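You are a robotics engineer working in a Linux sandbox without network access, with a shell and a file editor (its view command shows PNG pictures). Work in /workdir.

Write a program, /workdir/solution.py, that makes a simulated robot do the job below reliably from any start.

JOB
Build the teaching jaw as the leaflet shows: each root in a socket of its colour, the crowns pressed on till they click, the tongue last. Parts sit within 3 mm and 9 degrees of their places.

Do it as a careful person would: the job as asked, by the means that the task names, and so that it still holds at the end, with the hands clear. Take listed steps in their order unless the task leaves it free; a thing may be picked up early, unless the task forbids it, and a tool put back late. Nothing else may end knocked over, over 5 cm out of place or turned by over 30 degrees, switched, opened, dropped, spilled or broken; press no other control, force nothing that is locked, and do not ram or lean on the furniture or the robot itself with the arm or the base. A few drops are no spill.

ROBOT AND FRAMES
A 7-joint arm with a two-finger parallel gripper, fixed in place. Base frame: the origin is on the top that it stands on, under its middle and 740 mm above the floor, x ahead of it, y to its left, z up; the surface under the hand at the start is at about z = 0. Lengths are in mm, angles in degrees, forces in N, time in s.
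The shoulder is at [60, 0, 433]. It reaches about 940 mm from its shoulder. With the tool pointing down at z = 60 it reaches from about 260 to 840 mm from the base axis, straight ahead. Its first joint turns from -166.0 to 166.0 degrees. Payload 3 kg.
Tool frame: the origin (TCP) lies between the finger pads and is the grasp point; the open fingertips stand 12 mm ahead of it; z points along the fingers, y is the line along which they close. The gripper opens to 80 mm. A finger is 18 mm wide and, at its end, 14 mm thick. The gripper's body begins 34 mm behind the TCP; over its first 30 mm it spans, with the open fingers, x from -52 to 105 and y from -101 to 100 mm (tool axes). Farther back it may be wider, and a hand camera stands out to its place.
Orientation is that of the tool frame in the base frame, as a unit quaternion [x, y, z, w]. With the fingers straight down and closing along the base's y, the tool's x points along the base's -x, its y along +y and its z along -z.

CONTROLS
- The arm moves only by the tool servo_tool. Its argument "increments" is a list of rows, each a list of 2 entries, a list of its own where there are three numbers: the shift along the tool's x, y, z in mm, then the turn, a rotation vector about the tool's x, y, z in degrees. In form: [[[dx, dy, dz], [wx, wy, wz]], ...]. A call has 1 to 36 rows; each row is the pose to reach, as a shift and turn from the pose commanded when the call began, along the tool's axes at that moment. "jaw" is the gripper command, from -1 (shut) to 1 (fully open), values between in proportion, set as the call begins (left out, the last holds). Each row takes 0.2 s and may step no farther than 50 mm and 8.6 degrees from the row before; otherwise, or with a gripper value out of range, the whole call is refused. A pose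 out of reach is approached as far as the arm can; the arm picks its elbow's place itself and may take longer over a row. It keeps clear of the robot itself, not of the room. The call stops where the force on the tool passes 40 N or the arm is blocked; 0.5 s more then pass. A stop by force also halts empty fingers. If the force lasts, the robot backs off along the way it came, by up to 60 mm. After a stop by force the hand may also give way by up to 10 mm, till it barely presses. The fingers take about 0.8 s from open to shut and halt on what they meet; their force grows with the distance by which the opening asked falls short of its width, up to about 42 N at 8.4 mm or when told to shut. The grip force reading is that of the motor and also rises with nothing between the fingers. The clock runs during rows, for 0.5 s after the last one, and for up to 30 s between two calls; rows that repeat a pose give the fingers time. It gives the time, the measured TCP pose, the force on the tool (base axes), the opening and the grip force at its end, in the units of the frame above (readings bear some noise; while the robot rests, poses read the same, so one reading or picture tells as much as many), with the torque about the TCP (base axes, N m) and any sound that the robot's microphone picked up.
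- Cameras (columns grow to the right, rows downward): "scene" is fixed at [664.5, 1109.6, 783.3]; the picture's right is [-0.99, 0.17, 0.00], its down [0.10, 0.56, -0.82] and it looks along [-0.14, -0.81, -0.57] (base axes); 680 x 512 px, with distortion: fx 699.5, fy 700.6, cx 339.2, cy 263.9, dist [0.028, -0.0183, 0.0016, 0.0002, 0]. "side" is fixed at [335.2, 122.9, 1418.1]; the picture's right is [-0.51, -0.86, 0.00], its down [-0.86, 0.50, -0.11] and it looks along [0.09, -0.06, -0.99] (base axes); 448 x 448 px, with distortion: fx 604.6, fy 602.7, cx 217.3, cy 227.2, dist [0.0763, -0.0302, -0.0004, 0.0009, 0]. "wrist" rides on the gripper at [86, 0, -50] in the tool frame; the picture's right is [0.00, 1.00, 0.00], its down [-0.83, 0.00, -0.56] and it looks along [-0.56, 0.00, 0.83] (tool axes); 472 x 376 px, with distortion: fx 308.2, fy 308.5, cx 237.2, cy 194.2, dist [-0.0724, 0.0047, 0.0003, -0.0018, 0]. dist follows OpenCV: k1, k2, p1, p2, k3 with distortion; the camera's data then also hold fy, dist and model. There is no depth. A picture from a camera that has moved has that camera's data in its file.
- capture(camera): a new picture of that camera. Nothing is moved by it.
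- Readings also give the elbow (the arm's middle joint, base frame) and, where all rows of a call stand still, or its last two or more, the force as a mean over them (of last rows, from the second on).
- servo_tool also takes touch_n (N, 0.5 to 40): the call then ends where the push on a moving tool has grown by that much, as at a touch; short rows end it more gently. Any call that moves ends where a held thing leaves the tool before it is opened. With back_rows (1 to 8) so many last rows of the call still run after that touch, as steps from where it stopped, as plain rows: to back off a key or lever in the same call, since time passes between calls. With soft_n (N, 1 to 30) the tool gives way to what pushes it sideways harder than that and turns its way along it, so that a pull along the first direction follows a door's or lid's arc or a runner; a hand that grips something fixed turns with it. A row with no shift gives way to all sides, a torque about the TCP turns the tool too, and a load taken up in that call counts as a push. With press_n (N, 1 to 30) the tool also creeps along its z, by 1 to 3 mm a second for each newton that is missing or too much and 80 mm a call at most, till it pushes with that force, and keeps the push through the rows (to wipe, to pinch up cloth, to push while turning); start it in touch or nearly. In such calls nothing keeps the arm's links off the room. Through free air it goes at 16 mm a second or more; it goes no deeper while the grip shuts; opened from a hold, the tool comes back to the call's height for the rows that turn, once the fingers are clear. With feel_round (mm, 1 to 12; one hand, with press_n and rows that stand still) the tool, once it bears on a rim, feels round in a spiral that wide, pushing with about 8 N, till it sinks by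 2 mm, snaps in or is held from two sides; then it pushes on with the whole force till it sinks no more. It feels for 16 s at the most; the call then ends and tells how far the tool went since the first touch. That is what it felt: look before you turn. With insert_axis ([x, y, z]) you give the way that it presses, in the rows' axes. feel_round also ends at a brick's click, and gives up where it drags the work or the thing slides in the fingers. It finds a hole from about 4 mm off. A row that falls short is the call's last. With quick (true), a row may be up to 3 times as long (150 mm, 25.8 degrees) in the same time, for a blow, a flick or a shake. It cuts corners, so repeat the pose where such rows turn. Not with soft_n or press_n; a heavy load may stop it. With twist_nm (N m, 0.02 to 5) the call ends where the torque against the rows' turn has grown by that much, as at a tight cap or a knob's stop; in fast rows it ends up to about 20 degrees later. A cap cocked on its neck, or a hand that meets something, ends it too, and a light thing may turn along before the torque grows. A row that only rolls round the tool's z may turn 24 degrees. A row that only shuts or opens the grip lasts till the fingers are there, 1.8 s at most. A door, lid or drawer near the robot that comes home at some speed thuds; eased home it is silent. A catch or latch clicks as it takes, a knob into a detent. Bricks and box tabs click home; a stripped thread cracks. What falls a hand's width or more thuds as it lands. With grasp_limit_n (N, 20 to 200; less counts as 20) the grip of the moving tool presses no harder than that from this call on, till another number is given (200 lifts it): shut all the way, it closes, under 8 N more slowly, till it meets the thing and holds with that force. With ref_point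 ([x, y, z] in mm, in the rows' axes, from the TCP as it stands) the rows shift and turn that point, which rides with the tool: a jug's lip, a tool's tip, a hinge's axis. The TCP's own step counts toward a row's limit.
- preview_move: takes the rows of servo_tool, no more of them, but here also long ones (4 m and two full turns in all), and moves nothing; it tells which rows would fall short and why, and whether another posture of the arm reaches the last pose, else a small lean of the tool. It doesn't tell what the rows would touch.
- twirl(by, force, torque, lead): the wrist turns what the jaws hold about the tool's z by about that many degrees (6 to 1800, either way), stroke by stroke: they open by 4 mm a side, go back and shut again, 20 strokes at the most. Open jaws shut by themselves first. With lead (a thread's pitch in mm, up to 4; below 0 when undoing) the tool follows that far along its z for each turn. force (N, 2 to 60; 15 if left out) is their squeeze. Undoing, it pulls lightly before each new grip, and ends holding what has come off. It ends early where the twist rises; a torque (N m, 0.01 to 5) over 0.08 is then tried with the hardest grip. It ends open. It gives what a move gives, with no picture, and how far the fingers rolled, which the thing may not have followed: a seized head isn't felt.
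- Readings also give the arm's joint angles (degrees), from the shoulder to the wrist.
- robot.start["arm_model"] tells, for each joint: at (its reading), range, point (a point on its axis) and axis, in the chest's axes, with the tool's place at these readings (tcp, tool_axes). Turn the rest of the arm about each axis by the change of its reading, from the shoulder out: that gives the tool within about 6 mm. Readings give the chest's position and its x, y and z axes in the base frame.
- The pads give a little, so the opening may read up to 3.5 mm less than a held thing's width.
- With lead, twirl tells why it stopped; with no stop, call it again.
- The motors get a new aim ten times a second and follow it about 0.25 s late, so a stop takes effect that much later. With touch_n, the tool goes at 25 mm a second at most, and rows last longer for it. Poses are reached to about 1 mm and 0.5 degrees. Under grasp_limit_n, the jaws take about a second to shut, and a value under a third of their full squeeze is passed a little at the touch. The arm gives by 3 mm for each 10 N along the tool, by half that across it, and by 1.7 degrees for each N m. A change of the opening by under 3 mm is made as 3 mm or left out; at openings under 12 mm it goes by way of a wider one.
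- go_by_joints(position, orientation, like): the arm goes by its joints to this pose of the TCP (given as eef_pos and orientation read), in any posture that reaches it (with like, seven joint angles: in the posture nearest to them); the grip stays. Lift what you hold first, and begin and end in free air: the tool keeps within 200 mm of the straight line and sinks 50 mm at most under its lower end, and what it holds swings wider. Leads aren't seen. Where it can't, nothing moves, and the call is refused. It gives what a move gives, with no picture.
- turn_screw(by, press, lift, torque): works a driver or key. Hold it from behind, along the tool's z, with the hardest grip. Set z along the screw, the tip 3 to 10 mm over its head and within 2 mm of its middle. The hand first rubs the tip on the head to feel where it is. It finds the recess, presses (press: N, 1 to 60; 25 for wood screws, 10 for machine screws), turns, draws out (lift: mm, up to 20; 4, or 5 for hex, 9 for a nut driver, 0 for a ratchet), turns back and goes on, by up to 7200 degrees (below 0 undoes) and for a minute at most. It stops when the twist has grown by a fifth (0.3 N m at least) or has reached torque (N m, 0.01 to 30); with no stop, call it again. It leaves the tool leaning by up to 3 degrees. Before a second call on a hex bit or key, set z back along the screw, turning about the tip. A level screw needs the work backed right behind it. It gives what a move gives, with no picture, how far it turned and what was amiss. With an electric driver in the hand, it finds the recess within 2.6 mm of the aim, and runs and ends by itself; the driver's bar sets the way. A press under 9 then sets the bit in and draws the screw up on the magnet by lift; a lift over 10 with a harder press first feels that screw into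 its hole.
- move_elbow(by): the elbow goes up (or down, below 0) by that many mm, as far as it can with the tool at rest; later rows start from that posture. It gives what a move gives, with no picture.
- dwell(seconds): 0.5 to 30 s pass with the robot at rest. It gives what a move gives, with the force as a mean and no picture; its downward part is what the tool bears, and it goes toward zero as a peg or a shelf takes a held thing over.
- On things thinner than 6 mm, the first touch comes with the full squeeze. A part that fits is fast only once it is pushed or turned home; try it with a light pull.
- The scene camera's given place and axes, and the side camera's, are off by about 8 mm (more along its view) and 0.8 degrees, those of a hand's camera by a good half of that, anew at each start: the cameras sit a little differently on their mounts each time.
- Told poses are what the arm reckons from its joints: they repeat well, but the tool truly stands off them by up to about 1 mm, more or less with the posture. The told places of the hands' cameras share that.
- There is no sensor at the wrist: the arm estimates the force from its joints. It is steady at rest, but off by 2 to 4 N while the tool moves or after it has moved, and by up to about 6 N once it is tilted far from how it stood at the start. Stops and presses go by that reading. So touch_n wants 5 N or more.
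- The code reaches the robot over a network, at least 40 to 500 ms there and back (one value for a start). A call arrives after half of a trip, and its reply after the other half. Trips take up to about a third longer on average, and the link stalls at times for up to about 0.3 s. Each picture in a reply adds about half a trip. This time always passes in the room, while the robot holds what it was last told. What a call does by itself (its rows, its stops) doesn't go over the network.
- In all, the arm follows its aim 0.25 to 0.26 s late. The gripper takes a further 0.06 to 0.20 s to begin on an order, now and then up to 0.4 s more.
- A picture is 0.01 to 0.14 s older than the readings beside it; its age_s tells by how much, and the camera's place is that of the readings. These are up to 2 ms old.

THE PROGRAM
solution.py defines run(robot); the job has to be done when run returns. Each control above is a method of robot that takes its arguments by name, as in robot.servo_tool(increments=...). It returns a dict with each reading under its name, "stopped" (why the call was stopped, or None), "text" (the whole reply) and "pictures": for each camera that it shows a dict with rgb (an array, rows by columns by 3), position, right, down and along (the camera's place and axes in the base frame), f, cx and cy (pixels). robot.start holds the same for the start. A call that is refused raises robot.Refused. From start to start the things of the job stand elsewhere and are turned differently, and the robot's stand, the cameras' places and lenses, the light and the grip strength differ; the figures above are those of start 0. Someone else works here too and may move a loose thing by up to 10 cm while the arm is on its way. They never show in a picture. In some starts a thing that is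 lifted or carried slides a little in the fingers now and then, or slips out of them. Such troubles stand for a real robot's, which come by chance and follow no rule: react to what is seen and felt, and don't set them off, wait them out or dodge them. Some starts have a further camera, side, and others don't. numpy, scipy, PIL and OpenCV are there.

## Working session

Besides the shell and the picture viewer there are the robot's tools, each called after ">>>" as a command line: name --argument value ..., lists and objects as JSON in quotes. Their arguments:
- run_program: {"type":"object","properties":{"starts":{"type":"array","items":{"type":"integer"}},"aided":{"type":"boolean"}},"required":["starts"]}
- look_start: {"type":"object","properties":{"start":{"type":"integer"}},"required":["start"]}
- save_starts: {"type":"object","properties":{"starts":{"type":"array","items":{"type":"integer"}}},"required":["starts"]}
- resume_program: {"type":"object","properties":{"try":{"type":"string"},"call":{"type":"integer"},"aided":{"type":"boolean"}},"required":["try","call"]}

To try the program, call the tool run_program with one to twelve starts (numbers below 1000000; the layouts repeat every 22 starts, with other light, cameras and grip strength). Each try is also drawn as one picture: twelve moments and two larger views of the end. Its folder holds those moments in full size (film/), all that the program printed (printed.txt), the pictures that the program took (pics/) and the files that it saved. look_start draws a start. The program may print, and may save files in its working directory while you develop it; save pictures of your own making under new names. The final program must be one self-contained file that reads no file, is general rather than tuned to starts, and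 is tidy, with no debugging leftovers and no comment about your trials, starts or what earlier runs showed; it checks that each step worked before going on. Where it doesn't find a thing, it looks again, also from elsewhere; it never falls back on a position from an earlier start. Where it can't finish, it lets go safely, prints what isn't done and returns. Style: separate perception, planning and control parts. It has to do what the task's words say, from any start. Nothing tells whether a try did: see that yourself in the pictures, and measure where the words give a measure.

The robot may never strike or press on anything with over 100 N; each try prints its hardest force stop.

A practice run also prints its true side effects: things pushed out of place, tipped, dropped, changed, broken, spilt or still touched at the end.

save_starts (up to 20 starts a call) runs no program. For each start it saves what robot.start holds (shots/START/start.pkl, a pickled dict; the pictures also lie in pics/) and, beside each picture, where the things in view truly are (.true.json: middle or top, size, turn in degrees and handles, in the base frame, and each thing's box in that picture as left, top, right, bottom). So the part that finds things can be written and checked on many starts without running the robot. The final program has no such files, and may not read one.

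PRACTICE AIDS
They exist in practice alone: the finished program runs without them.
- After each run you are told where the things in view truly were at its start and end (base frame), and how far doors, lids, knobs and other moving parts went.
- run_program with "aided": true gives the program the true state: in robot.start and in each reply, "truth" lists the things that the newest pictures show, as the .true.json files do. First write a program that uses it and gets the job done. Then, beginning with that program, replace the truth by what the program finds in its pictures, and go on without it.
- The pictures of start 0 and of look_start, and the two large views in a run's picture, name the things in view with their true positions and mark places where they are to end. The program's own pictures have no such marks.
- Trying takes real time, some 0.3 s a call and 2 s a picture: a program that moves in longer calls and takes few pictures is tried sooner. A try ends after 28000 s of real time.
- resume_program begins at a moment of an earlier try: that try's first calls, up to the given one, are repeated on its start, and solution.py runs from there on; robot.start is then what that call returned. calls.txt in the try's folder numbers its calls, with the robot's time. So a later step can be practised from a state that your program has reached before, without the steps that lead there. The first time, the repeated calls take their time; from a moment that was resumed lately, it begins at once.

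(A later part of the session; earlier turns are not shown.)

```bash
cd /workdir && cat src/50_job.py
```

```text
# ======================================================================================
# The job
# ======================================================================================

# Before the table has been seen, the hand keeps high; after that, above anything that a part could be.
UNSEEN = Thing(Shape("unseen things", [(None, block([170, 1300], [-1000, 1100], [0, 270])),
                                       (None, block([-300, 1300], [240, 1100], [0, 270])),
                                       (None, block([-300, 1300], [-1000, -150], [0, 270]))]), np.eye(4))
LOW_THINGS = Thing(Shape("low things", [(None, block([-300, 1300], [-1000, 1100], [0, 60]))]), np.eye(4))


class Setback(Exception):
    """A step didn't go as planned."""


class Job:
    def __init__(self, robot):
        self.arm = Arm(robot)
        self.planner = Planner(Kinematics(robot.start))
        self.scene = Scene()
        self.ceiling = UNSEEN
        self.held = self.as_taken = None
        self.way_out = []
        self.trail = []
        self.last_seen = None
        self.searched = []
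        self.unclicked = set()
        self.doubtful = False

    # ---- getting about

    @property
    def obstacles(self):
        return self.scene.things + [self.ceiling]

    @property
    def in_hand(self):
        """The held part in the base frame; self.held has it in the tool's."""
        return Thing(self.held.shape, self.arm.pose @ self.held.pose)

    def hand(self):
        """The hand, and the part that it holds, as balls."""
        balls = hand_balls(round(self.arm.gap))
        if self.held is None:
            return balls
        corners = place(self.held.pose, self.held.shape.corners[::5])
        return np.vstack([balls, np.c_[corners, np.ones(len(corners))]])

    def check_hold(self):
        if self.held is None:
            return
        if self.arm.stopped:
            self.arm.stay(2)
        if self.arm.gap < self.held.shape.half[:2].min() * 0.6:
            name, self.last_seen = self.held.shape.name, self.in_hand.middle * (1, 1, 0)
            self.held, self.searched = None, []
            raise Setback(f"the {name} slipped out of the fingers")

    def travel(self, tool, posture):
        """Swings the arm to a pose, around the obstacles; tells whether it got there."""
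        arm, here = self.arm, Roadmap.START
        roads = Roadmap(self.planner, arm.joints, posture, self.trail, self.hand(), self.obstacles)
        for _ in range(12):
            if (there := roads.after(here)) is None:
                break
            target = tool if there == Roadmap.GOAL else self.planner.kinematics.forward(roads.stops[there])[0][0]
            try:
                arm.swing(target, roads.stops[there])
            except arm.robot.Refused:
                if not roads.straight(here, there):
                    roads.close(here, there)
                    continue
                arm.move(target, 80)
            self.trail, here = [roads.stops[here], *self.trail[:4]], there
            stopped = arm.stopped or difference(arm.pose, target)[0] > 5
            self.check_hold()
            if stopped:
                print("   STOPPED", stopped)  # DEV
                return False
            if here == Roadmap.GOAL:
                return True
        print("   NO ROUTE", roads.stops[0], posture.round())  # DEV
        return False

    def enter(self, site, tool):
        """Goes down from a site's hover to the tool pose, as far as nothing resists."""
        entry, hover = self.way_out = site.way_out(tool)
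        self.arm.move(hover, 60, 0)
        if np.linalg.norm((hover - entry)[:2, 3]) > 1 and not self.arm.feel(entry):
            return False
        return self.arm.feel(tool) or self.arm.feel(tool)

    def leave(self):
        """Goes back up the way the hand came down, or else straight up till it is clear of all low things."""
        arm = self.arm
        if self.way_out:
            (entry, hover), self.way_out = self.way_out, []
            if (rise := entry[2, 3] - arm.pose[2, 3]) > 1:
                arm.move(shifted(arm.commanded, rise * UP), 50, 0)
                self.check_hold()
            arm.move(hover, 80)
        else:
            balls = carried(arm.pose, self.hand())
            if (rise := CARRY_HEIGHT - (balls[:, 2] - balls[:, 3]).min()) > 10:
                arm.move(shifted(arm.commanded, rise * UP), 80)
        self.check_hold()

    # ---- looking

    def tour(self, tools, spots, count):
        """Views of the spots from the most telling of these tool poses."""
        stops = list(self.planner.viewpoints(tools, spots, count, [], self.obstacles, self.scene.standing,
                                             self.arm.cameras["wrist"], self.arm.joints, self.hand()))
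        views = []
        while stops:
            tool, posture = stops.pop(np.argmin([np.abs(q - self.arm.joints).max() for _, q in stops]))
            if self.travel(tool, posture):
                views.append(self.arm.look())
                if self.held is not None:
                    views[-1].cover(views[-1].usable, self.in_hand, 0)
        return views

    def overview(self, centre):
        spots = place(centre, block(np.arange(-500, 501, 50), np.arange(-320, 331, 50), [20]))
        spots = spots[(np.linalg.norm(spots[:, :2], axis=1) < 1000) & (depth(spots + 65 * UP, self.scene.stand) > 0)]
        places = place(centre, block(np.arange(-520, 521, 130), np.arange(-390, 391, 130), [305]))
        return self.tour(np.array([downward(at, heading) for at in places for heading in range(0, 360, 45)]), spots, 20)

    def close_views(self, target, spots, distances, count):
        tools = [aimed(target, heading, pitch, distance) for heading in range(0, 360, 30)
                 for pitch in (15, 34, 50, 62) for distance in distances]
        return self.tour(np.array(tools), spots, count)

    def jaw_views(self, distance=235):
        jaw = self.scene.jaw.pose
        return self.close_views(place(jaw, (0, -10, 40)), place(jaw, [(x, y, 75) for x, y, _ in ARCH]), [distance], 6)

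    def find_jaw(self):
        """Finds the jaw anew from close by, and gives the views of it."""
        scene = self.scene
        for distance in (235, 330, 235):
            before, views = scene.jaw.pose, self.jaw_views(distance)
            found = views and scene.find_jaw(views)
            print("   find jaw", found, np.round(difference(before, scene.jaw.pose), 1), f"{scene.jaw_support:.2f}")  # DEV
            if found and (distance < 300 or difference(before, scene.jaw.pose)[0] < 5):
                return views
        raise Setback("the jaw isn't where it was")

    def survey(self):
        """Looks over the whole table. While the jaw is empty, it also serves to calibrate the hand's camera."""
        arm, scene = self.arm, self.scene
        if scene.jaw is None:
            wide = arm.look("scene")
            wide.camera.balance([wide])
            scene.jaw = spot_jaw([wide])
            arm.move(shifted(arm.pose, max(0, 310 - arm.pose[2, 3]) * UP))
        views = self.overview(scene.jaw.pose if scene.jaw else flat(470, 100, 0, 90))
        if not views:
            raise Setback("the arm finds no way over the table")
        arm.cameras["wrist"].balance(views)
        self.searched = []
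        if not scene.find_jaw(views, not scene.filled):
            raise Setback("the jaw isn't to be seen")
        for view in views:
            view.settle()
        scene.find_fixtures(views)
        self.ceiling = LOW_THINGS
        close = self.jaw_views()
        scene.find_jaw(views + close, not scene.filled)
        for view in views + close:
            view.settle()
        scene.find_jaw(close)
        scene.find_fixtures(views)
        scene.find_all_parts(views + close)
        print("survey", [(k.name, len(k.seats) - len(scene.loose(k))) for k in KINDS if scene.lacks(k)], [t.shape.name for t in scene.fixtures], f"{scene.jaw_support:.2f}")  # DEV

    def inspect(self, centre, reach, count):
        """Looks closely at a square of the table."""
        target = np.r_[centre[:2], max(20, centre[2])]
        spots = target + block(*[np.linspace(-reach, reach, 5) * 0.6] * 2, [-10, 15])
        views = self.close_views(target, spots, np.array([1, 1.25, 1.7]) * max(175, 2 * reach), count)
        if not self.scene.unmoved(views, centre, reach + 30):
            self.survey()
        if views:
            self.scene.update(views, centre, reach + 30)
        return views

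    def look_about(self, spot, kinds):
        """Looks about the spot where a part was lost. It may even have dropped into its seat."""
        scene, views = self.scene, self.inspect(spot, 110, 4)
        print("   about", spot.round(), len(views), [len(scene.loose(kind)) for kind in kinds])  # DEV
        for kind in filter(scene.lacks, kinds if depth(spot + 5 * UP, scene.jaw) < 20 else []):
            scene.filled |= {(kind, seat) for seat in scene.open_seats(kind) if scene.seating(kind, seat, views)[1]}
            if kind in CROWN_OF.values() and not scene.open_seats(kind):
                self.unclicked.add(kind)

    def search(self, kinds, lost):
        """Looks for missing parts: near where one was lost, on the trays, and then all over the table."""
        scene = self.scene
        tiles = place(scene.jaw.pose, block(np.arange(-480, 481, 160), np.arange(-320, 321, 160), [20]))
        tiles = [tile for tile in tiles if scene.table.margin(tile) > 0 and depth(tile + 65 * UP, scene.stand) > -40]
        tiles.sort(key=lambda tile: np.linalg.norm(tile - (scene.jaw.middle if lost is None else lost)))
        near = 0 if lost is None else 6
        for centre in tiles[:near] + [thing.middle for thing in scene.fixtures if thing.shape is TRAY] + tiles[near:]:
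            if not any(map(scene.lacks, kinds)):
                return
            if all(np.linalg.norm(centre - done) > 30 for done in self.searched):
                self.searched.append(centre)
                self.inspect(centre, 110, 4)
                print("   search", centre.round(), [len(scene.loose(kind)) for kind in kinds])  # DEV

    # ---- taking a part

    def transfers(self, part, without=None, leeway=0):
        return Transfers(self.planner, self.scene, part, self.arm.joints, without, leeway)

    def close_up(self, part):
        """Looks closely at a part, and gives it as it really stands, with the views."""
        views = self.inspect(part.middle, 40, 3)
        near = [other for other in self.scene.loose(part.shape) if np.linalg.norm(other.middle - part.middle) < 25]
        if not near:
            self.last_seen = part.middle
            raise Setback(f"the {part.shape.name} isn't where it was")
        return min(near, key=lambda other: np.linalg.norm(other.middle - part.middle)), views

    def make_room(self, part):
        """Puts aside a neighbour that leaves no way to take the part."""
        neighbours = [other for other in around(part.middle, self.scene.parts, 90) if other is not part]
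        for other in sorted(neighbours, key=lambda other: np.linalg.norm(other.middle - part.middle))[:3]:
            if self.transfers(part, other).plan():
                other, views = self.close_up(other)
                if plan := self.transfers(other).aside():
                    return self.carry(other, views, *plan)
        raise Setback(f"there is no way to take the {part.shape.name}")

    def drag(self, part, source, target):
        """Draws a part into the open with the tips of the shut fingers."""
        arm, way = self.arm, (target.rest - source.rest)[:3, 3]
        print("DRAG", part.shape.name, part.middle.round(), way.round(), tell_site(source, target))  # DEV
        self.planner.failed.append(source.tool)
        self.scene.suspects.append(part)
        arm.shut()
        if not self.travel(source.hover, source.posture):
            raise Setback(f"the arm finds no way to the {part.shape.name}")
        self.last_seen = part.middle + way / 2
        if self.enter(source, shifted(source.tool, 4 * UP)):
            arm.feel(shifted(source.tool, -6 * UP), 6)
            arm.move(shifted(arm.pose, way - 6 * GIVE * UP), 25, touch_n=20)
            self.way_out = target.way_out(arm.pose) if not arm.stopped else self.way_out
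        self.leave()
        arm.open(40)

    def pick(self, part, views, source):
        arm, scene, grasp, name = self.arm, self.scene, source.grasp, part.shape.name
        self.planner.failed.append(source.tool)
        if not self.travel(source.hover, source.posture):
            raise Setback(f"the arm finds no way to the {name}")
        view, others = arm.look(), around(part.middle, scene.things_but(part))
        still = fit(part, [view], [1.5, 1], (1, 1, 1, 1, 1, 2), others)
        again = fit(part, views + [view], [1, 1, 0.8], UPRIGHT if tilt_of(part.pose) < 1 else FREE, others)
        print("   hover", f"{still.support:.2f} {still.paint:.2f} {still.count}", np.round(difference(still.thing.pose, part.pose), 1), np.round(difference(again.thing.pose, part.pose), 1), f"{again.support:.2f} {again.paint:.2f}")  # DEV
        if still.count > 30 and still.support * still.paint < 0.3 * again.support * again.paint:
            self.last_seen = part.middle
            raise Setback(f"the {name} has been moved")
        arm.open_exactly(grasp.width + grasp.play)
        if not self.enter(source, again.thing.pose @ grasp.pose):
            raise Setback(f"the hand met something on its way down to the {name}")
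        arm.shut()
        print("   grip", arm.gap, round(grasp.width, 1))  # DEV
        if not min(grasp.width, 2 * part.shape.half[:2].min()) * 0.75 - 2 < arm.gap < grasp.width + 3:
            self.last_seen = part.middle
            raise Setback(f"the fingers didn't close on the {name}")
        self.planner.failed.pop()
        scene.forget(part)
        self.held = Thing(part.shape, inverse(grasp.pose))
        self.as_taken = self.held.pose
        self.leave()

    # ---- putting it where it belongs

    def line_up(self, target, doubt, jaw_sure):
        """Hovers over the target and gives the tool pose that puts the part there, or None if the plan is outdated."""
        arm, scene, rest = self.arm, self.scene, target.rest
        if not self.travel(target.hover, target.posture):
            self.planner.failed.append(target.tool)
            return None
        view = arm.look()
        part = held_in(view, Thing(self.held.shape, arm.pose @ self.as_taken), doubt)
        self.held.pose = inverse(arm.pose) @ part.pose
        if target.seat is not None:
            jaw = scene.sight_jaw(view, part)
            if jaw is None and not jaw_sure:
                self.find_jaw()
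                return None
            if jaw is not None:
                rest = jaw @ inverse(scene.jaw.pose) @ rest
        tool = rest @ inverse(self.held.pose)
        return tool if np.less(difference(tool, target.tool), (5, 5)).all() else None

    def lay(self, target, tool):
        """Lowers the part, feeling round if it catches on a rim; tells whether it is down."""
        arm, kind = self.arm, self.held.shape

        def short():
            print("   short", round(arm.pose[2, 3] - tool[2, 3], 1), (arm.pose - tool)[:2, 3].round(1), arm.force, arm.clicked, (arm.stopped or "")[:40])  # DEV
            return arm.pose[2, 3] - tool[2, 3]

        arm.clicked, drop, allowed = False, 0, 6
        if kind.rooted and target.seat is not None:
            drop = target.rest[2, 3] - ROOT_FOOT
            allowed = max(12 - drop, 3)
            self.enter(target, shifted(tool, UP))
        elif self.enter(target, shifted(tool, 4 * UP)):
            arm.feel(shifted(tool, -1.5 * UP), 6)
        self.check_hold()
        if target.seat is not None and drop < 1 and allowed < short() < 27:
            arm.press(12, feel_round=4)
            self.check_hold()
        return arm.clicked or short() < allowed

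    def push_home(self):
        """Presses the held tongue or crown onto its peg; tells whether that is done."""
        arm = self.arm
        if self.held.shape is TONGUE:
            arm.press(22)
            return True
        if not arm.clicked:
            arm.tighten()
        return arm.press_till_click()

    def press_from_above(self, crown):
        """Presses on a crown with the tips of the shut fingers; tells whether it clicked."""
        arm, hover = self.arm, self.arm.pose
        touch = shifted(hover, crown.middle + crown.shape.half[2] * UP - place(hover, (0, 0, FINGERTIP)))
        self.way_out = [hover, hover]
        arm.shut()
        arm.move(shifted(touch, 12 * UP), 50)
        arm.feel(touch, 10)
        clicked = arm.press_till_click()
        print("   THUMB", clicked, (arm.pose - touch)[:3, 3].round(1))  # DEV
        self.leave()
        arm.open(40)
        return clicked

    def release(self, target):
        """Presses home what needs it, lets go, and makes sure that a seated part sits right."""
        arm, scene, kind = self.arm, self.scene, self.held.shape
        pressed = target.seat is None or kind.rooted or self.push_home()
        self.check_hold()
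        arm.open(arm.gap + target.grasp.play)
        self.held = None
        self.leave()
        if target.seat is None:
            part = Thing(kind, target.rest)
            scene.expect(stood(part, []) if tilt_of(part.pose) < 40 else part)
            return
        scene.filled.add((kind, target.seat))
        self.unclicked.discard(kind)
        if not pressed and not self.press_from_above(Thing(kind, scene.seat(kind, target.seat))):
            self.unclicked.add(kind)
        self.doubtful |= not scene.seating(kind, target.seat, [arm.look()])[1] or kind in self.unclicked

    def deliver(self, target):
        """Takes the held part to the target. After a failure it plans anew, and in the end only puts the part down."""
        kind, to_seat, jams, jaw_sure = self.held.shape, target.seat is not None, 0, False
        for attempt in range(12):
            jaw = self.scene.jaw
            tool = self.line_up(target, jams > 0, jaw_sure)
            jaw_sure = self.scene.jaw is not jaw and difference(self.scene.jaw.pose, jaw.pose)[0] < 2.5
            if tool is not None:
                if self.lay(target, tool):
                    return self.release(target)
                print("JAM", kind.name)  # DEV
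                self.leave()
                self.planner.failed.append(target.tool)
                jams += 1
                if kind.keyed and jams == 2 and target.seat is not None:
                    self.held.pose, self.as_taken = np.array([self.held.pose, self.as_taken]) @ flat(0, 0, 0, 180)
            grasp = Grasp(inverse(self.held.pose), self.arm.gap + 1, target.grasp.play)
            target = self.transfers(self.in_hand).onward(grasp, to_seat and jams < 4 and attempt < 8)
            if target is None:
                break
            print("   replanned", tell_site(target))  # DEV
        raise Setback(f"there is no way to put the {kind.name} down")

    def carry(self, part, views, source, target):
        print(part.shape.name, part.middle.round(1), f"yaw {yaw_of(part.pose):.0f} tilt {tilt_of(part.pose):.0f}", tell_site(source, target))  # DEV
        self.pick(part, views, source)
        self.deliver(target)

    def let_go(self):
        """Frees the hand: what it holds is lowered till it is borne."""
        arm = self.arm
        if self.held is not None:
            part, self.held = self.in_hand, None
            self.way_out = self.way_out or [arm.pose, arm.pose]
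            arm.feel(shifted(arm.pose, -place(part.pose, part.shape.corners)[:, 2].min() * UP))
            self.last_seen = part.middle * (1, 1, 0)
        arm.open(max(arm.gap + GRIP_PLAY, 20))
        self.leave()

    # ---- the steps

    def review(self):
        """Looks at the jaw from all round. A part that isn't home is put in again; an empty seat is open again."""
        scene, self.doubtful = self.scene, False
        views = self.find_jaw()
        for kind in KINDS[::-1]:
            for seat in range(len(kind.seats)):
                if (kind, seat) not in scene.filled or (CROWN_OF.get(kind), 0) in scene.filled:
                    continue
                part, home = scene.seating(kind, seat, views)
                if home and kind not in self.unclicked:
                    continue
                print("NOT HOME", kind.name, seat)  # DEV
                scene.filled.remove((kind, seat))
                self.last_seen = scene.seat(kind, seat)[:3, 3]
                if part is not None and (plan := self.transfers(part).plan()):
                    self.carry(part, views, *plan)

    def move_on(self, part):
        """Takes a part to its seat, or else to where it can be taken better."""
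        scene = self.scene
        part, views = self.close_up(part)
        hemmed_in = any(thing.shape in BYSTANDERS and depth(part.middle, thing) < 120 for thing in scene.fixtures)
        for leeway in (0, 4, 8) if hemmed_in else (0,):
            transfers = self.transfers(part, leeway=leeway)
            print("   leeway", leeway) if leeway else None  # DEV
            if plan := transfers.plan():
                return self.carry(part, views, *plan)
            if scene.failures(part) < 2 and (plan := transfers.dragging()):
                return self.drag(part, *plan)
        self.make_room(part)

    def fit_one(self, kinds):
        """Moves one part of these kinds: tumbled ones first, and last those that have made trouble."""
        scene, lost, self.last_seen = self.scene, self.last_seen, None
        if lost is not None:
            self.look_about(lost, kinds)
        self.search(kinds, lost)
        if parts := [part for part in scene.parts if part.shape in kinds]:
            part = min(parts, key=lambda part: (scene.failures(part), tilt_of(part.pose) < 10,
                                                np.linalg.norm(part.middle - self.arm.pose[:3, 3])))
            if not self.attempt(self.move_on, part):
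                scene.suspects.append(part)

    def attempt(self, action, *arguments):
        """Tells whether an action went through; after a setback the hand is freed."""
        try:
            action(*arguments)
            return True
        except (Setback, self.arm.robot.Refused) as setback:
            print("SETBACK", setback)  # DEV
            self.let_go()
            return False

    def work(self, step):
        """Does one of the leaflet's steps, with tries to spare."""
        for _ in range(4 + sum(3 * len(self.scene.open_seats(kind)) for kind in step)):
            if kinds := [kind for kind in step if kind in self.scene.wanted]:
                self.attempt(self.fit_one, kinds)
                if self.doubtful:
                    self.attempt(self.review)

    def stage(self):
        """The first stage that isn't finished, or None."""
        return next((stage for stage in STAGES if set(sum(stage, [])) & set(self.scene.wanted)), None)

    def build(self):
        """Goes through the stages. One that is left unfinished is taken up again with a new look over the table."""
        setbacks, surveyed = 0, False
        while (stage := self.stage()) is not None and setbacks < 4:
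            if not surveyed:
                self.attempt(self.survey)
            if self.scene.table is not None:
                for step in stage:
                    self.work(step)
                self.attempt(self.review)
            surveyed = self.stage() not in STAGES[:STAGES.index(stage) + 1]
            setbacks += not surveyed


def run(robot):
    job = Job(robot)
    try:
        job.build()
    finally:
        job.let_go()
        for kind in job.scene.wanted:
            print(f"Not done: {len(job.scene.open_seats(kind))} x {kind.name} not fitted.")
        for kind in job.unclicked:
            print(f"Not done: the {kind.name} didn't click.")
```

```bash
cd /workdir && cat src/00_head.py src/32_grasp.py src/40_arm.py
```

```text
"""Builds the teaching jaw: roots into their sockets, crowns pressed on, the tongue last.

The file has five parts: the kit's shapes, perception, planning, control and the job itself.
Lengths are in mm, angles in degrees, and poses are 4 x 4 matrices in the base frame.
"""
import copy
import functools
import itertools
from dataclasses import dataclass, replace

import cv2
import numpy as np
from scipy import ndimage
from scipy.optimize import linear_sum_assignment
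from scipy.sparse.csgraph import dijkstra
from scipy.spatial import ConvexHull
from scipy.spatial.transform import Rotation

UP = np.array([0.0, 0.0, 1.0])


def pose(position=(0, 0, 0), turn=(0, 0, 0)):
    """Pose from a position and a rotation vector."""
    T = np.eye(4)
    T[:3, :3] = cv2.Rodrigues(np.radians(np.asarray(turn, float)))[0]
    T[:3, 3] = position
    return T


def flat(x, y, z, yaw):
    """Upright pose, turned by yaw about the vertical."""
    return pose((x, y, z), (0, 0, yaw))


def shifted(T, by):
    """The pose moved along the base axes."""
    return pose(by) @ T


def inverse(T):
    inv = np.eye(4)
    inv[:3, :3] = T[:3, :3].T
    inv[:3, 3] = -T[:3, :3].T @ T[:3, 3]
    return inv


def place(T, points):
    return np.asarray(points, float) @ T[:3, :3].T + T[:3, 3]


def turn_of(T):
    return Rotation.from_matrix(T[:3, :3]).as_rotvec(degrees=True)


def yaw_of(T):
    return np.degrees(np.arctan2(T[1, 0], T[0, 0]))


def tilt_of(T):
    return np.degrees(np.arccos(np.clip(T[2, 2], -1, 1)))


def difference(A, B):
    """Distance and angle between two poses."""
    D = inverse(A) @ B
    return np.linalg.norm(D[:3, 3]), np.linalg.norm(turn_of(D))


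def between(A, B, share):
    D = inverse(A) @ B
    return A @ pose(share * D[:3, 3], share * turn_of(D))


def wrap(angle, period=360):
    return (angle + period / 2) % period - period / 2


def unit(v):
    return v / np.maximum(np.linalg.norm(v, axis=-1, keepdims=True), 1e-9)


def lattice(*axes):
    return np.stack(np.meshgrid(*axes, indexing="ij"), -1)




# ======================================================================================
# Planning: grasps, and transfers of a part to its seat or to a spot for a better grasp
# ======================================================================================

CARRY_HEIGHT = 88
GRIP_PLAY, TIGHT_PLAY = 9, 5.5
LEANS = np.array([10, *range(20, 71, 5), 80, *range(90, 181, 15)])
# Ways out of a site, once the hand has risen clear of the part: straight up, or slanting to get from under something.
EXITS = [UP] + [place(flat(0, 0, 0, heading), unit(np.array([1, 0, 0.7]))) for heading in range(0, 360, 45)]


@dataclass(eq=False)
class Grasp:
    """The tool's pose in the part's frame, the width between the pads, and by how much more they open."""
    pose: np.ndarray
    width: float
    play: float

    @property
    def lean(self):
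        return 180 - tilt_of(self.pose)


@dataclass(eq=False)
class Site:
    """Where a grasp takes or leaves a part, and how the arm gets there: from the hover by way of the entry."""
    grasp: Grasp
    rest: np.ndarray
    cost: float = 0.0
    seat: int = None
    entry: np.ndarray = None
    hover: np.ndarray = None
    posture: np.ndarray = None

    @property
    def tool(self):
        return self.rest @ self.grasp.pose

    def way_out(self, tool):
        """The entry and the hover for a tool pose that has been corrected a little."""
        return [shifted(tool, (stop - self.tool)[:3, 3]) for stop in (self.entry, self.hover)]


def cheapest(sites):
    return sorted((site for site in sites if site.cost < np.inf), key=lambda site: site.cost)


@functools.lru_cache(100)
def grasps_along(kind, heading, roll):
    """Poses, widths and costs of the grasps that close along one direction and meet the kind well inside the pads."""
    frame = flat(0, 0, kind.grip, heading) @ pose(turn=(roll, 0, 0))
    cells = block(np.arange(-24, 25), [0], np.arange(-28, 23))
    front, back = np.full(len(cells), -np.inf), np.full(len(cells), np.inf)
    for piece in kind.pieces:
        sides = ConvexHull(place(inverse(frame), piece)).equations
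        facing = sides[:, 1] + 1e-9
        crossing = -(cells @ sides[:, :3].T + sides[:, 3]) / facing
        low, high = crossing[:, facing < 0].max(1), crossing[:, facing > 0].min(1)
        front, back = np.where(low < high, [np.maximum(front, high), np.minimum(back, low)], [front, back])
    cells, front, back = (values[front > back] for values in (cells, front, back))
    askew = abs(wrap(heading, 90))
    found = []
    for lean in (0, *LEANS, *-LEANS):
        shifts = np.unique(block(-np.sign(lean) * np.array([0, 4, 7, 9, 11]), [0], [-12, -8, -4, 0, 3, 6, 9]), axis=0)
        turned = downward((0, 0, 0), 0, lean)
        inset = ((9, 1, 12) - np.abs((cells - shifts[:, None]) @ turned[:3, :3]))[..., ::2].min(-1)
        (near, far), inner = ((np.where(inset > edge, back, 99).min(1), np.where(inset > edge, front, -99).max(1))
                              for edge in (-1.5, 2.5))
        width = far - near
        slope = width - (inner[1] - inner[0])
        costs = (abs(lean) / 30 + askew / 15 + min(askew / 5, 1) + abs(roll) / 4 + np.abs(shifts).sum(1) / 10
                 + 2 * slope)
        poses = np.tile(turned, (len(shifts), 1, 1))
        poses[:, :3, 3] = shifts + np.outer(near + far, (0, 0.5, 0))
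        good = ((inset > 2.5).sum(1) > 20) & (slope < 1.8) & (width < 80 - GRIP_PLAY)
        found.append((frame @ poses[good], width[good], costs[good]))
    return [np.concatenate(column) for column in zip(*found)]


def closings(part):
    """Groups of closing directions (heading, roll) in the part's frame, each with its play, the soundest first."""
    headings = range(0, 360, 15)
    groups = [[(heading, 0) for heading in headings if abs(wrap(heading, 90)) in askew]
              for askew in ([0], [15], [30, 45])]
    if tilt_of(part.pose) > 5:
        level_heading = round(np.degrees(np.arctan2(part.pose[2, 1], part.pose[2, 0])))
        groups[0] += [(level_heading, 0), (level_heading + 180, 0)]
    rolled = [list(itertools.product(headings, (-roll, roll))) for roll in (10, 20, 30)]
    fine = [list(itertools.product(range(0, 360, 5), (-roll, roll))) for roll in (6, 16)]
    tight = [sum(groups, []), *rolled, *fine]
    return [(group, GRIP_PLAY) for group in groups] + [(group, TIGHT_PLAY) for group in tight]


def lowered(kind, T):
    """The pose moved up or down till the part's lowest corner is on the table."""
    return shifted(T, -place(T, kind.corners)[:, 2].min() * UP)


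def shaved(thing, by):
    """The thing with its faces set back, so that the hand may pass it with less than the usual margin."""
    shape = copy.copy(thing.shape)
    shape.bounds = shape.bounds - by
    return Thing(shape, thing.pose)


class Transfers:
    """Plans how to move one part: a source and a target site with the same grasp."""

    def __init__(self, planner, scene, part, start, without=None, leeway=0):
        self.planner, self.scene, self.part, self.kind, self.start = planner, scene, part, part.shape, start
        self.things = [shaved(thing, leeway) if thing.shape in BYSTANDERS else thing
                       for thing in scene.things if thing not in (part, without)]
        self.closings = closings(part)
        self.taken = {}

    def hardship(self, paths, openings, things):
        """The cost of little room and a stretched arm along each path of tool poses; infinite where it can't be."""
        spare = self.planner.kinematics.spare(paths[:, 0])
        costs = np.where((spare > 4) & (paths[:, 0, 2, 2] < -0.3), np.exp(-np.abs(spare) / 12), np.inf)
        possible = np.flatnonzero(costs < np.inf)
        for batch in np.array_split(possible, len(possible) // 200 + 1) if len(possible) else ():
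            hands = np.array([hand_balls(round(opening)) for opening in openings[batch]])
            gaps = room(carried(paths[batch], hands[:, None]), things, 12).min(1)
            margin = np.minimum(gaps[:, :FINGER_BALLS].min(1) - 0.3, gaps[:, FINGER_BALLS:].min(1) / 2.5 - 1)
            costs[batch] += np.where(margin > 0, 0.5 / (0.4 + np.abs(margin)), np.inf)
        return costs

    def roomy(self, sites, path, things):
        if sites:
            openings = np.array([site.grasp.width + site.grasp.play for site in sites])
            for site, cost in zip(sites, self.hardship(np.array([path(site) for site in sites]), openings, things)):
                site.cost += cost
        return cheapest(sites)

    def leaving(self, site, direction):
        """A copy of the site with its way out in that direction."""
        balls = carried(site.tool, hand_balls(round(site.grasp.width)))
        lowest = min((balls[:, 2] - balls[:, 3]).min(), place(site.rest, self.kind.corners)[:, 2].min())
        entry = shifted(site.tool, 30 * UP)
        hover = shifted(entry, direction * max(0, CARRY_HEIGHT - 30 - lowest) / direction[2])
        return replace(site, entry=entry, hover=hover, cost=site.cost + 2 * (direction is not UP))

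    def reachable(self, sites):
        kinematics = self.planner.kinematics
        low, costs = self.planner.reach(np.array([site.tool for site in sites]), self.things, self.start)
        high, valid = kinematics.solve(np.array([site.hover for site in sites]), low)
        valid &= room(self.planner.links(high), self.things).min(1) > 8
        for site, cost, posture in zip(sites, np.where(valid, costs + kinematics.strain(high), np.inf), high):
            site.cost, site.posture = site.cost + cost + 4 * self.planner.failures_at(site.tool), posture
        return cheapest(sites)

    def accessible(self, sites, things, limit, exits):
        """The cheapest of the sites from which the hand gets out, and which the arm reaches all the way."""
        def path(site):
            return [shifted(start, share * (end - start)[:3, 3]) for share in (0.2, 0.45, 0.7, 1)
                    for start, end in ((site.tool, site.entry), (site.entry, site.hover))]

        chosen = []
        for first in range(0, min(len(sites), 3000), 50):
            options = [self.roomy([self.leaving(site, direction) for site in sites[first:first + 50]], path, things)
                       for direction in exits]
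            batch = list({(site.grasp, id(site.rest)): site for site in cheapest(sum(options, []))[::-1]}.values())
            chosen += self.reachable(batch) if batch else []
            if len(chosen) >= limit:
                break
        return cheapest(chosen)[:limit]

    def sources(self, group, exits):
        things = self.things + [self.part]
        if group not in self.taken:
            sites, (directions, play) = [], self.closings[group]
            for direction in directions:
                poses, widths, costs = grasps_along(self.kind, *direction)
                costs = costs + self.hardship((self.part.pose @ poses)[:, None], widths + play, things)
                sites += [Site(Grasp(poses[k], widths[k], play), self.part.pose, costs[k] + 2 * (play < GRIP_PLAY))
                          for k in np.flatnonzero(costs < np.inf)]
            self.taken[group] = cheapest(sites)
        if (group, len(exits)) not in self.taken:
            self.taken[group, len(exits)] = self.accessible(self.taken[group], things, 150, exits)
        return self.taken[group, len(exits)]

    def target(self, sites):
        """The best of these target sites, or None."""
        found = self.accessible(self.roomy(sites, lambda site: [site.tool], self.things), self.things, 10, EXITS[:1])
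        return found[0] if found else None

    def best(self, targets_of, groups, count):
        """The cheapest pair of a source and a target, from the first group of closings that has one, or None."""
        for group, exits in itertools.product(range(groups), (EXITS[:1], EXITS[1:])):
            sources = {source.grasp: source for source in self.sources(group, exits)[:count]}
            if target := self.target([replace(target, cost=target.cost + source.cost)
                                      for source in sources.values() for target in targets_of(source.grasp)]):
                return sources[target.grasp], target
        return None

    def seats(self, grasp):
        """A root may be let go a little above its socket's floor; what is pressed on needs a straight grasp."""
        if not self.kind.rooted and grasp.lean > 14:
            return []
        return [Site(grasp, self.scene.seat(self.kind, seat) @ flat(0, 0, rise, yaw), rise / 4, seat)
                for seat in self.scene.open_seats(self.kind) for yaw in ((0,) if self.kind.keyed else (0, 180))
                for rise in ((0, 6, 12, 15) if self.kind.rooted else (0,))]

    def free_spots(self):
        """Spots on the table, well within reach and clear of all things, the nearest first."""
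        spots = level(0, 25).reshape(-1, 3)
        radius = np.linalg.norm(spots - self.planner.kinematics.shoulder * (1, 1, 0), axis=1)
        spots = spots[(radius > 340) & (radius < 660) & (self.scene.table.margin(spots) > 80)]
        clear = np.min([depth(spots + 8 * UP, thing) for thing in self.things], 0) - self.kind.radius
        away = np.linalg.norm(spots - self.part.middle, axis=1)
        rating = np.where((clear > 15) & (away > 50), clear.clip(max=80) - away / 8, -np.inf)
        chosen = []
        while len(chosen) < 4 and rating.max() > -np.inf:
            chosen.append(spots[rating.argmax()])
            rating[np.linalg.norm(spots - chosen[-1], axis=1) < 70] = -np.inf
        return chosen

    def on_table(self, grasp, attitude, cost):
        attitude = lowered(self.kind, attitude)
        if (attitude @ grasp.pose)[2, 2] > -0.3:
            return []
        return [Site(grasp, flat(*spot, yaw) @ attitude, cost + rank / 4)
                for rank, spot in enumerate(self.free_spots) for yaw in range(0, 360, 60)]

    def standing(self, grasp):
        """Sites that stand the part up; a broad one may be let go at a tilt, and rights itself."""
        tilts = (0,) if self.kind.rooted or grasp.lean < 50 else (0, 15, -15, 30, -30)
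        return [site for tilt in tilts
                for site in self.on_table(grasp, pose(turn=tilt * grasp.pose[:3, 1]), abs(tilt) / 8)]

    def lying(self, grasp):
        """Sites that lay the part on its side, in the open."""
        axis = unit(grasp.pose[:3, 1] * (1, 1, 0))
        return [site for tilt in (90, -90)
                for site in self.on_table(grasp, pose(turn=tilt * axis) @ pose(-self.kind.middle), 0)]

    def direct(self):
        return self.best(self.seats, 5 if self.kind.rooted else 1, 150)

    def aside(self):
        return self.best(self.standing, len(self.closings), 60)

    def plan(self):
        """Straight to the seat, unless that is much more awkward than standing the part up in the open first."""
        direct = self.direct()
        if direct and direct[1].cost < 7:
            return direct
        staged = self.aside()
        if staged and direct:
            there = stood(Thing(self.kind, staged[1].rest), [])
            onward = Transfers(self.planner, self.scene, there, self.start, self.part).direct()
            risk = 2 * self.kind.radius / self.kind.half[0] - 3
            return staged if onward and staged[1].cost + onward[1].cost + risk < direct[1].cost else direct
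        if staged or direct or tilt_of(self.part.pose) < 10:
            return staged or direct
        return self.best(self.lying, len(self.closings), 20)

    def onward(self, grasp, to_seat):
        """The best target for a part that is already in the fingers, or None."""
        for targets_of in (self.seats, self.standing, self.lying)[not to_seat:]:
            if target := self.target(targets_of(grasp)):
                return target
        return None

    def cramp(self, way):
        """How awkward the part would lie after sliding this way; infinite if it can't go there."""
        corners = place(self.part.pose, self.kind.corners[::3]) + np.linspace(0.2, 1, 5)[:, None, None] * way
        gaps = np.min([depth(corners, thing).min(1) for thing in self.things], 0)
        spot = self.part.middle + way
        if gaps.min() < 1.5 or self.scene.table.margin(spot) < self.kind.radius + 20:
            return np.inf
        overhead = room(np.array([[*spot[:2], 110, 0]]), self.things, 110)[0]
        radius = np.linalg.norm((spot - self.planner.kinematics.shoulder)[:2])
        return ((110 - overhead) / 15 + max(25 - gaps[-1], 0) / 8 + abs(radius - np.clip(radius, 300, 680)) / 30
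                + np.linalg.norm(way) / 60)

    def dragging(self):
        """Sites between which the shut fingertips, bearing on the part, draw it into the open; or None."""
        corners = place(self.part.pose, self.kind.corners)
        if corners[:, 2].min() > 3:
            return None
        top = corners[corners[:, 2] > corners[:, 2].max() - 2].mean(0)
        sites = []
        for heading, lean, spin in itertools.product(range(0, 360, 15), range(0, 61, 10), range(0, 360, 15)):
            tool = downward(top, heading, lean) @ flat(0, 0, 0, spin)
            tool = tool @ pose((*np.tanh(8 * tool[2, :2]) * (9, 14), -FINGERTIP))
            sites.append(Site(Grasp(inverse(self.part.pose) @ tool, 0, 0), self.part.pose,
                              lean / 20 + 6 * np.abs(tool[2, :2]).min()))
        sources = self.accessible(self.roomy(sites, lambda site: [site.tool], self.things), self.things, 40, EXITS)
        sources = {source.grasp: source for source in sources}
        ways = [place(flat(0, 0, 0, heading), (length, 0, 0)) for heading in range(0, 360, 20) for length in (35, 70)]
        targets = [Site(grasp, shifted(self.part.pose, way), source.cost + cramp)
                   for way, cramp in zip(ways, map(self.cramp, ways)) for grasp, source in sources.items()]
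        target = self.target(self.roomy(cheapest(targets), lambda site: [
            between(sources[site.grasp].tool, site.tool, share) for share in (0.15, 0.4, 0.7)], self.things))
        return target and (sources[target.grasp], target)


# ======================================================================================
# Control
# ======================================================================================

SQUEEZE = 36
GIVE = 0.3  # mm by which the arm gives for each newton along the tool


class Arm:
    def __init__(self, robot):
        self.robot = robot
        self.cameras = {name: Camera(picture) for name, picture in robot.start["pictures"].items()}
        self.clicked = False
        self.read(robot.start)

    def read(self, reply, target=None):
        """Takes in the readings. Rows count from the commanded pose, which lies between target and reading."""
        self.pose = pose(reply["eef_pos"])
        self.pose[:3, :3] = Rotation.from_quat(reply["orientation"]).as_matrix()
        self.joints, self.gap = np.array(reply["joint angles"]), reply["finger_gap"]
        self.force, self.stopped = reply["ft_force"], reply.get("stopped")
        self.clicked |= any(sound in (reply.get("heard") or "") for sound in ("snap", "click"))
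        self.commanded = self.pose
        if target is not None and not self.stopped and np.all(np.less(difference(self.pose, target), (2, 1))):
            self.commanded = between(self.pose, target, 0.6)

    def swing(self, target, posture):
        self.read(self.robot.go_by_joints(position=target[:3, 3].tolist(), like=np.asarray(posture).tolist(),
                                          orientation=Rotation.from_matrix(target[:3, :3]).as_quat().tolist()), target)

    def rows(self, target, speed, hold=1):
        distance, angle = difference(self.commanded, target)
        count = int(min(35 - hold, max(distance / (0.2 * speed), angle / 6)) + 1)
        steps = [inverse(self.commanded) @ between(self.commanded, target, min(1, k / count))
                 for k in range(1, count + hold + 1)]
        return [[step[:3, 3].tolist(), turn_of(step).tolist()] for step in steps]

    def move(self, target, speed=120, hold=1, **options):
        """Goes along a straight line and tells whether it got there."""
        self.read(self.robot.servo_tool(increments=self.rows(target, speed, hold), **options), target)
        return difference(self.pose, target)[0] < 2

    def feel(self, target, speed=25):
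        """Goes slowly along a straight line, as far as nothing resists."""
        return self.move(target, speed, touch_n=12)

    def stay(self, rows, **options):
        self.read(self.robot.servo_tool(increments=[[[0, 0, 0], [0, 0, 0]]] * rows, **options), self.commanded)

    def open(self, width):
        self.stay(1, jaw=float(np.clip(width / 40 - 1, -1, 1)))

    def open_exactly(self, width):
        """The fingers don't make small changes, so these go by way of a wider opening."""
        if 0.5 < abs(width - self.gap) < 3.5:
            self.open(width + 8)
        self.open(width)

    def shut(self):
        self.stay(2, jaw=-1, grasp_limit_n=SQUEEZE)

    def tighten(self):
        self.stay(1, jaw=-1, grasp_limit_n=200)

    def press(self, force, rows=5, **options):
        """Pushes straight down with that force and eases off again."""
        self.stay(rows, press_n=force, insert_axis=(-self.pose[2, :3]).tolist(), **options)
        if not self.stopped:
            self.commanded = shifted(self.pose, -GIVE * max(self.force[2], 0) * UP)
            self.move(self.pose, 25)

    def press_till_click(self):
        """Presses harder and harder, and tells whether a click has been heard."""
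        for force in (18, 24, 30, 30):
            if not self.clicked:
                self.press(force)
        return self.clicked

    def look(self, name="wrist"):
        picture = self.robot.capture(camera=name)["pictures"][name]
        return View(self.cameras[name], picture, *((self.pose, self.gap) if name == "wrist" else ()))
```

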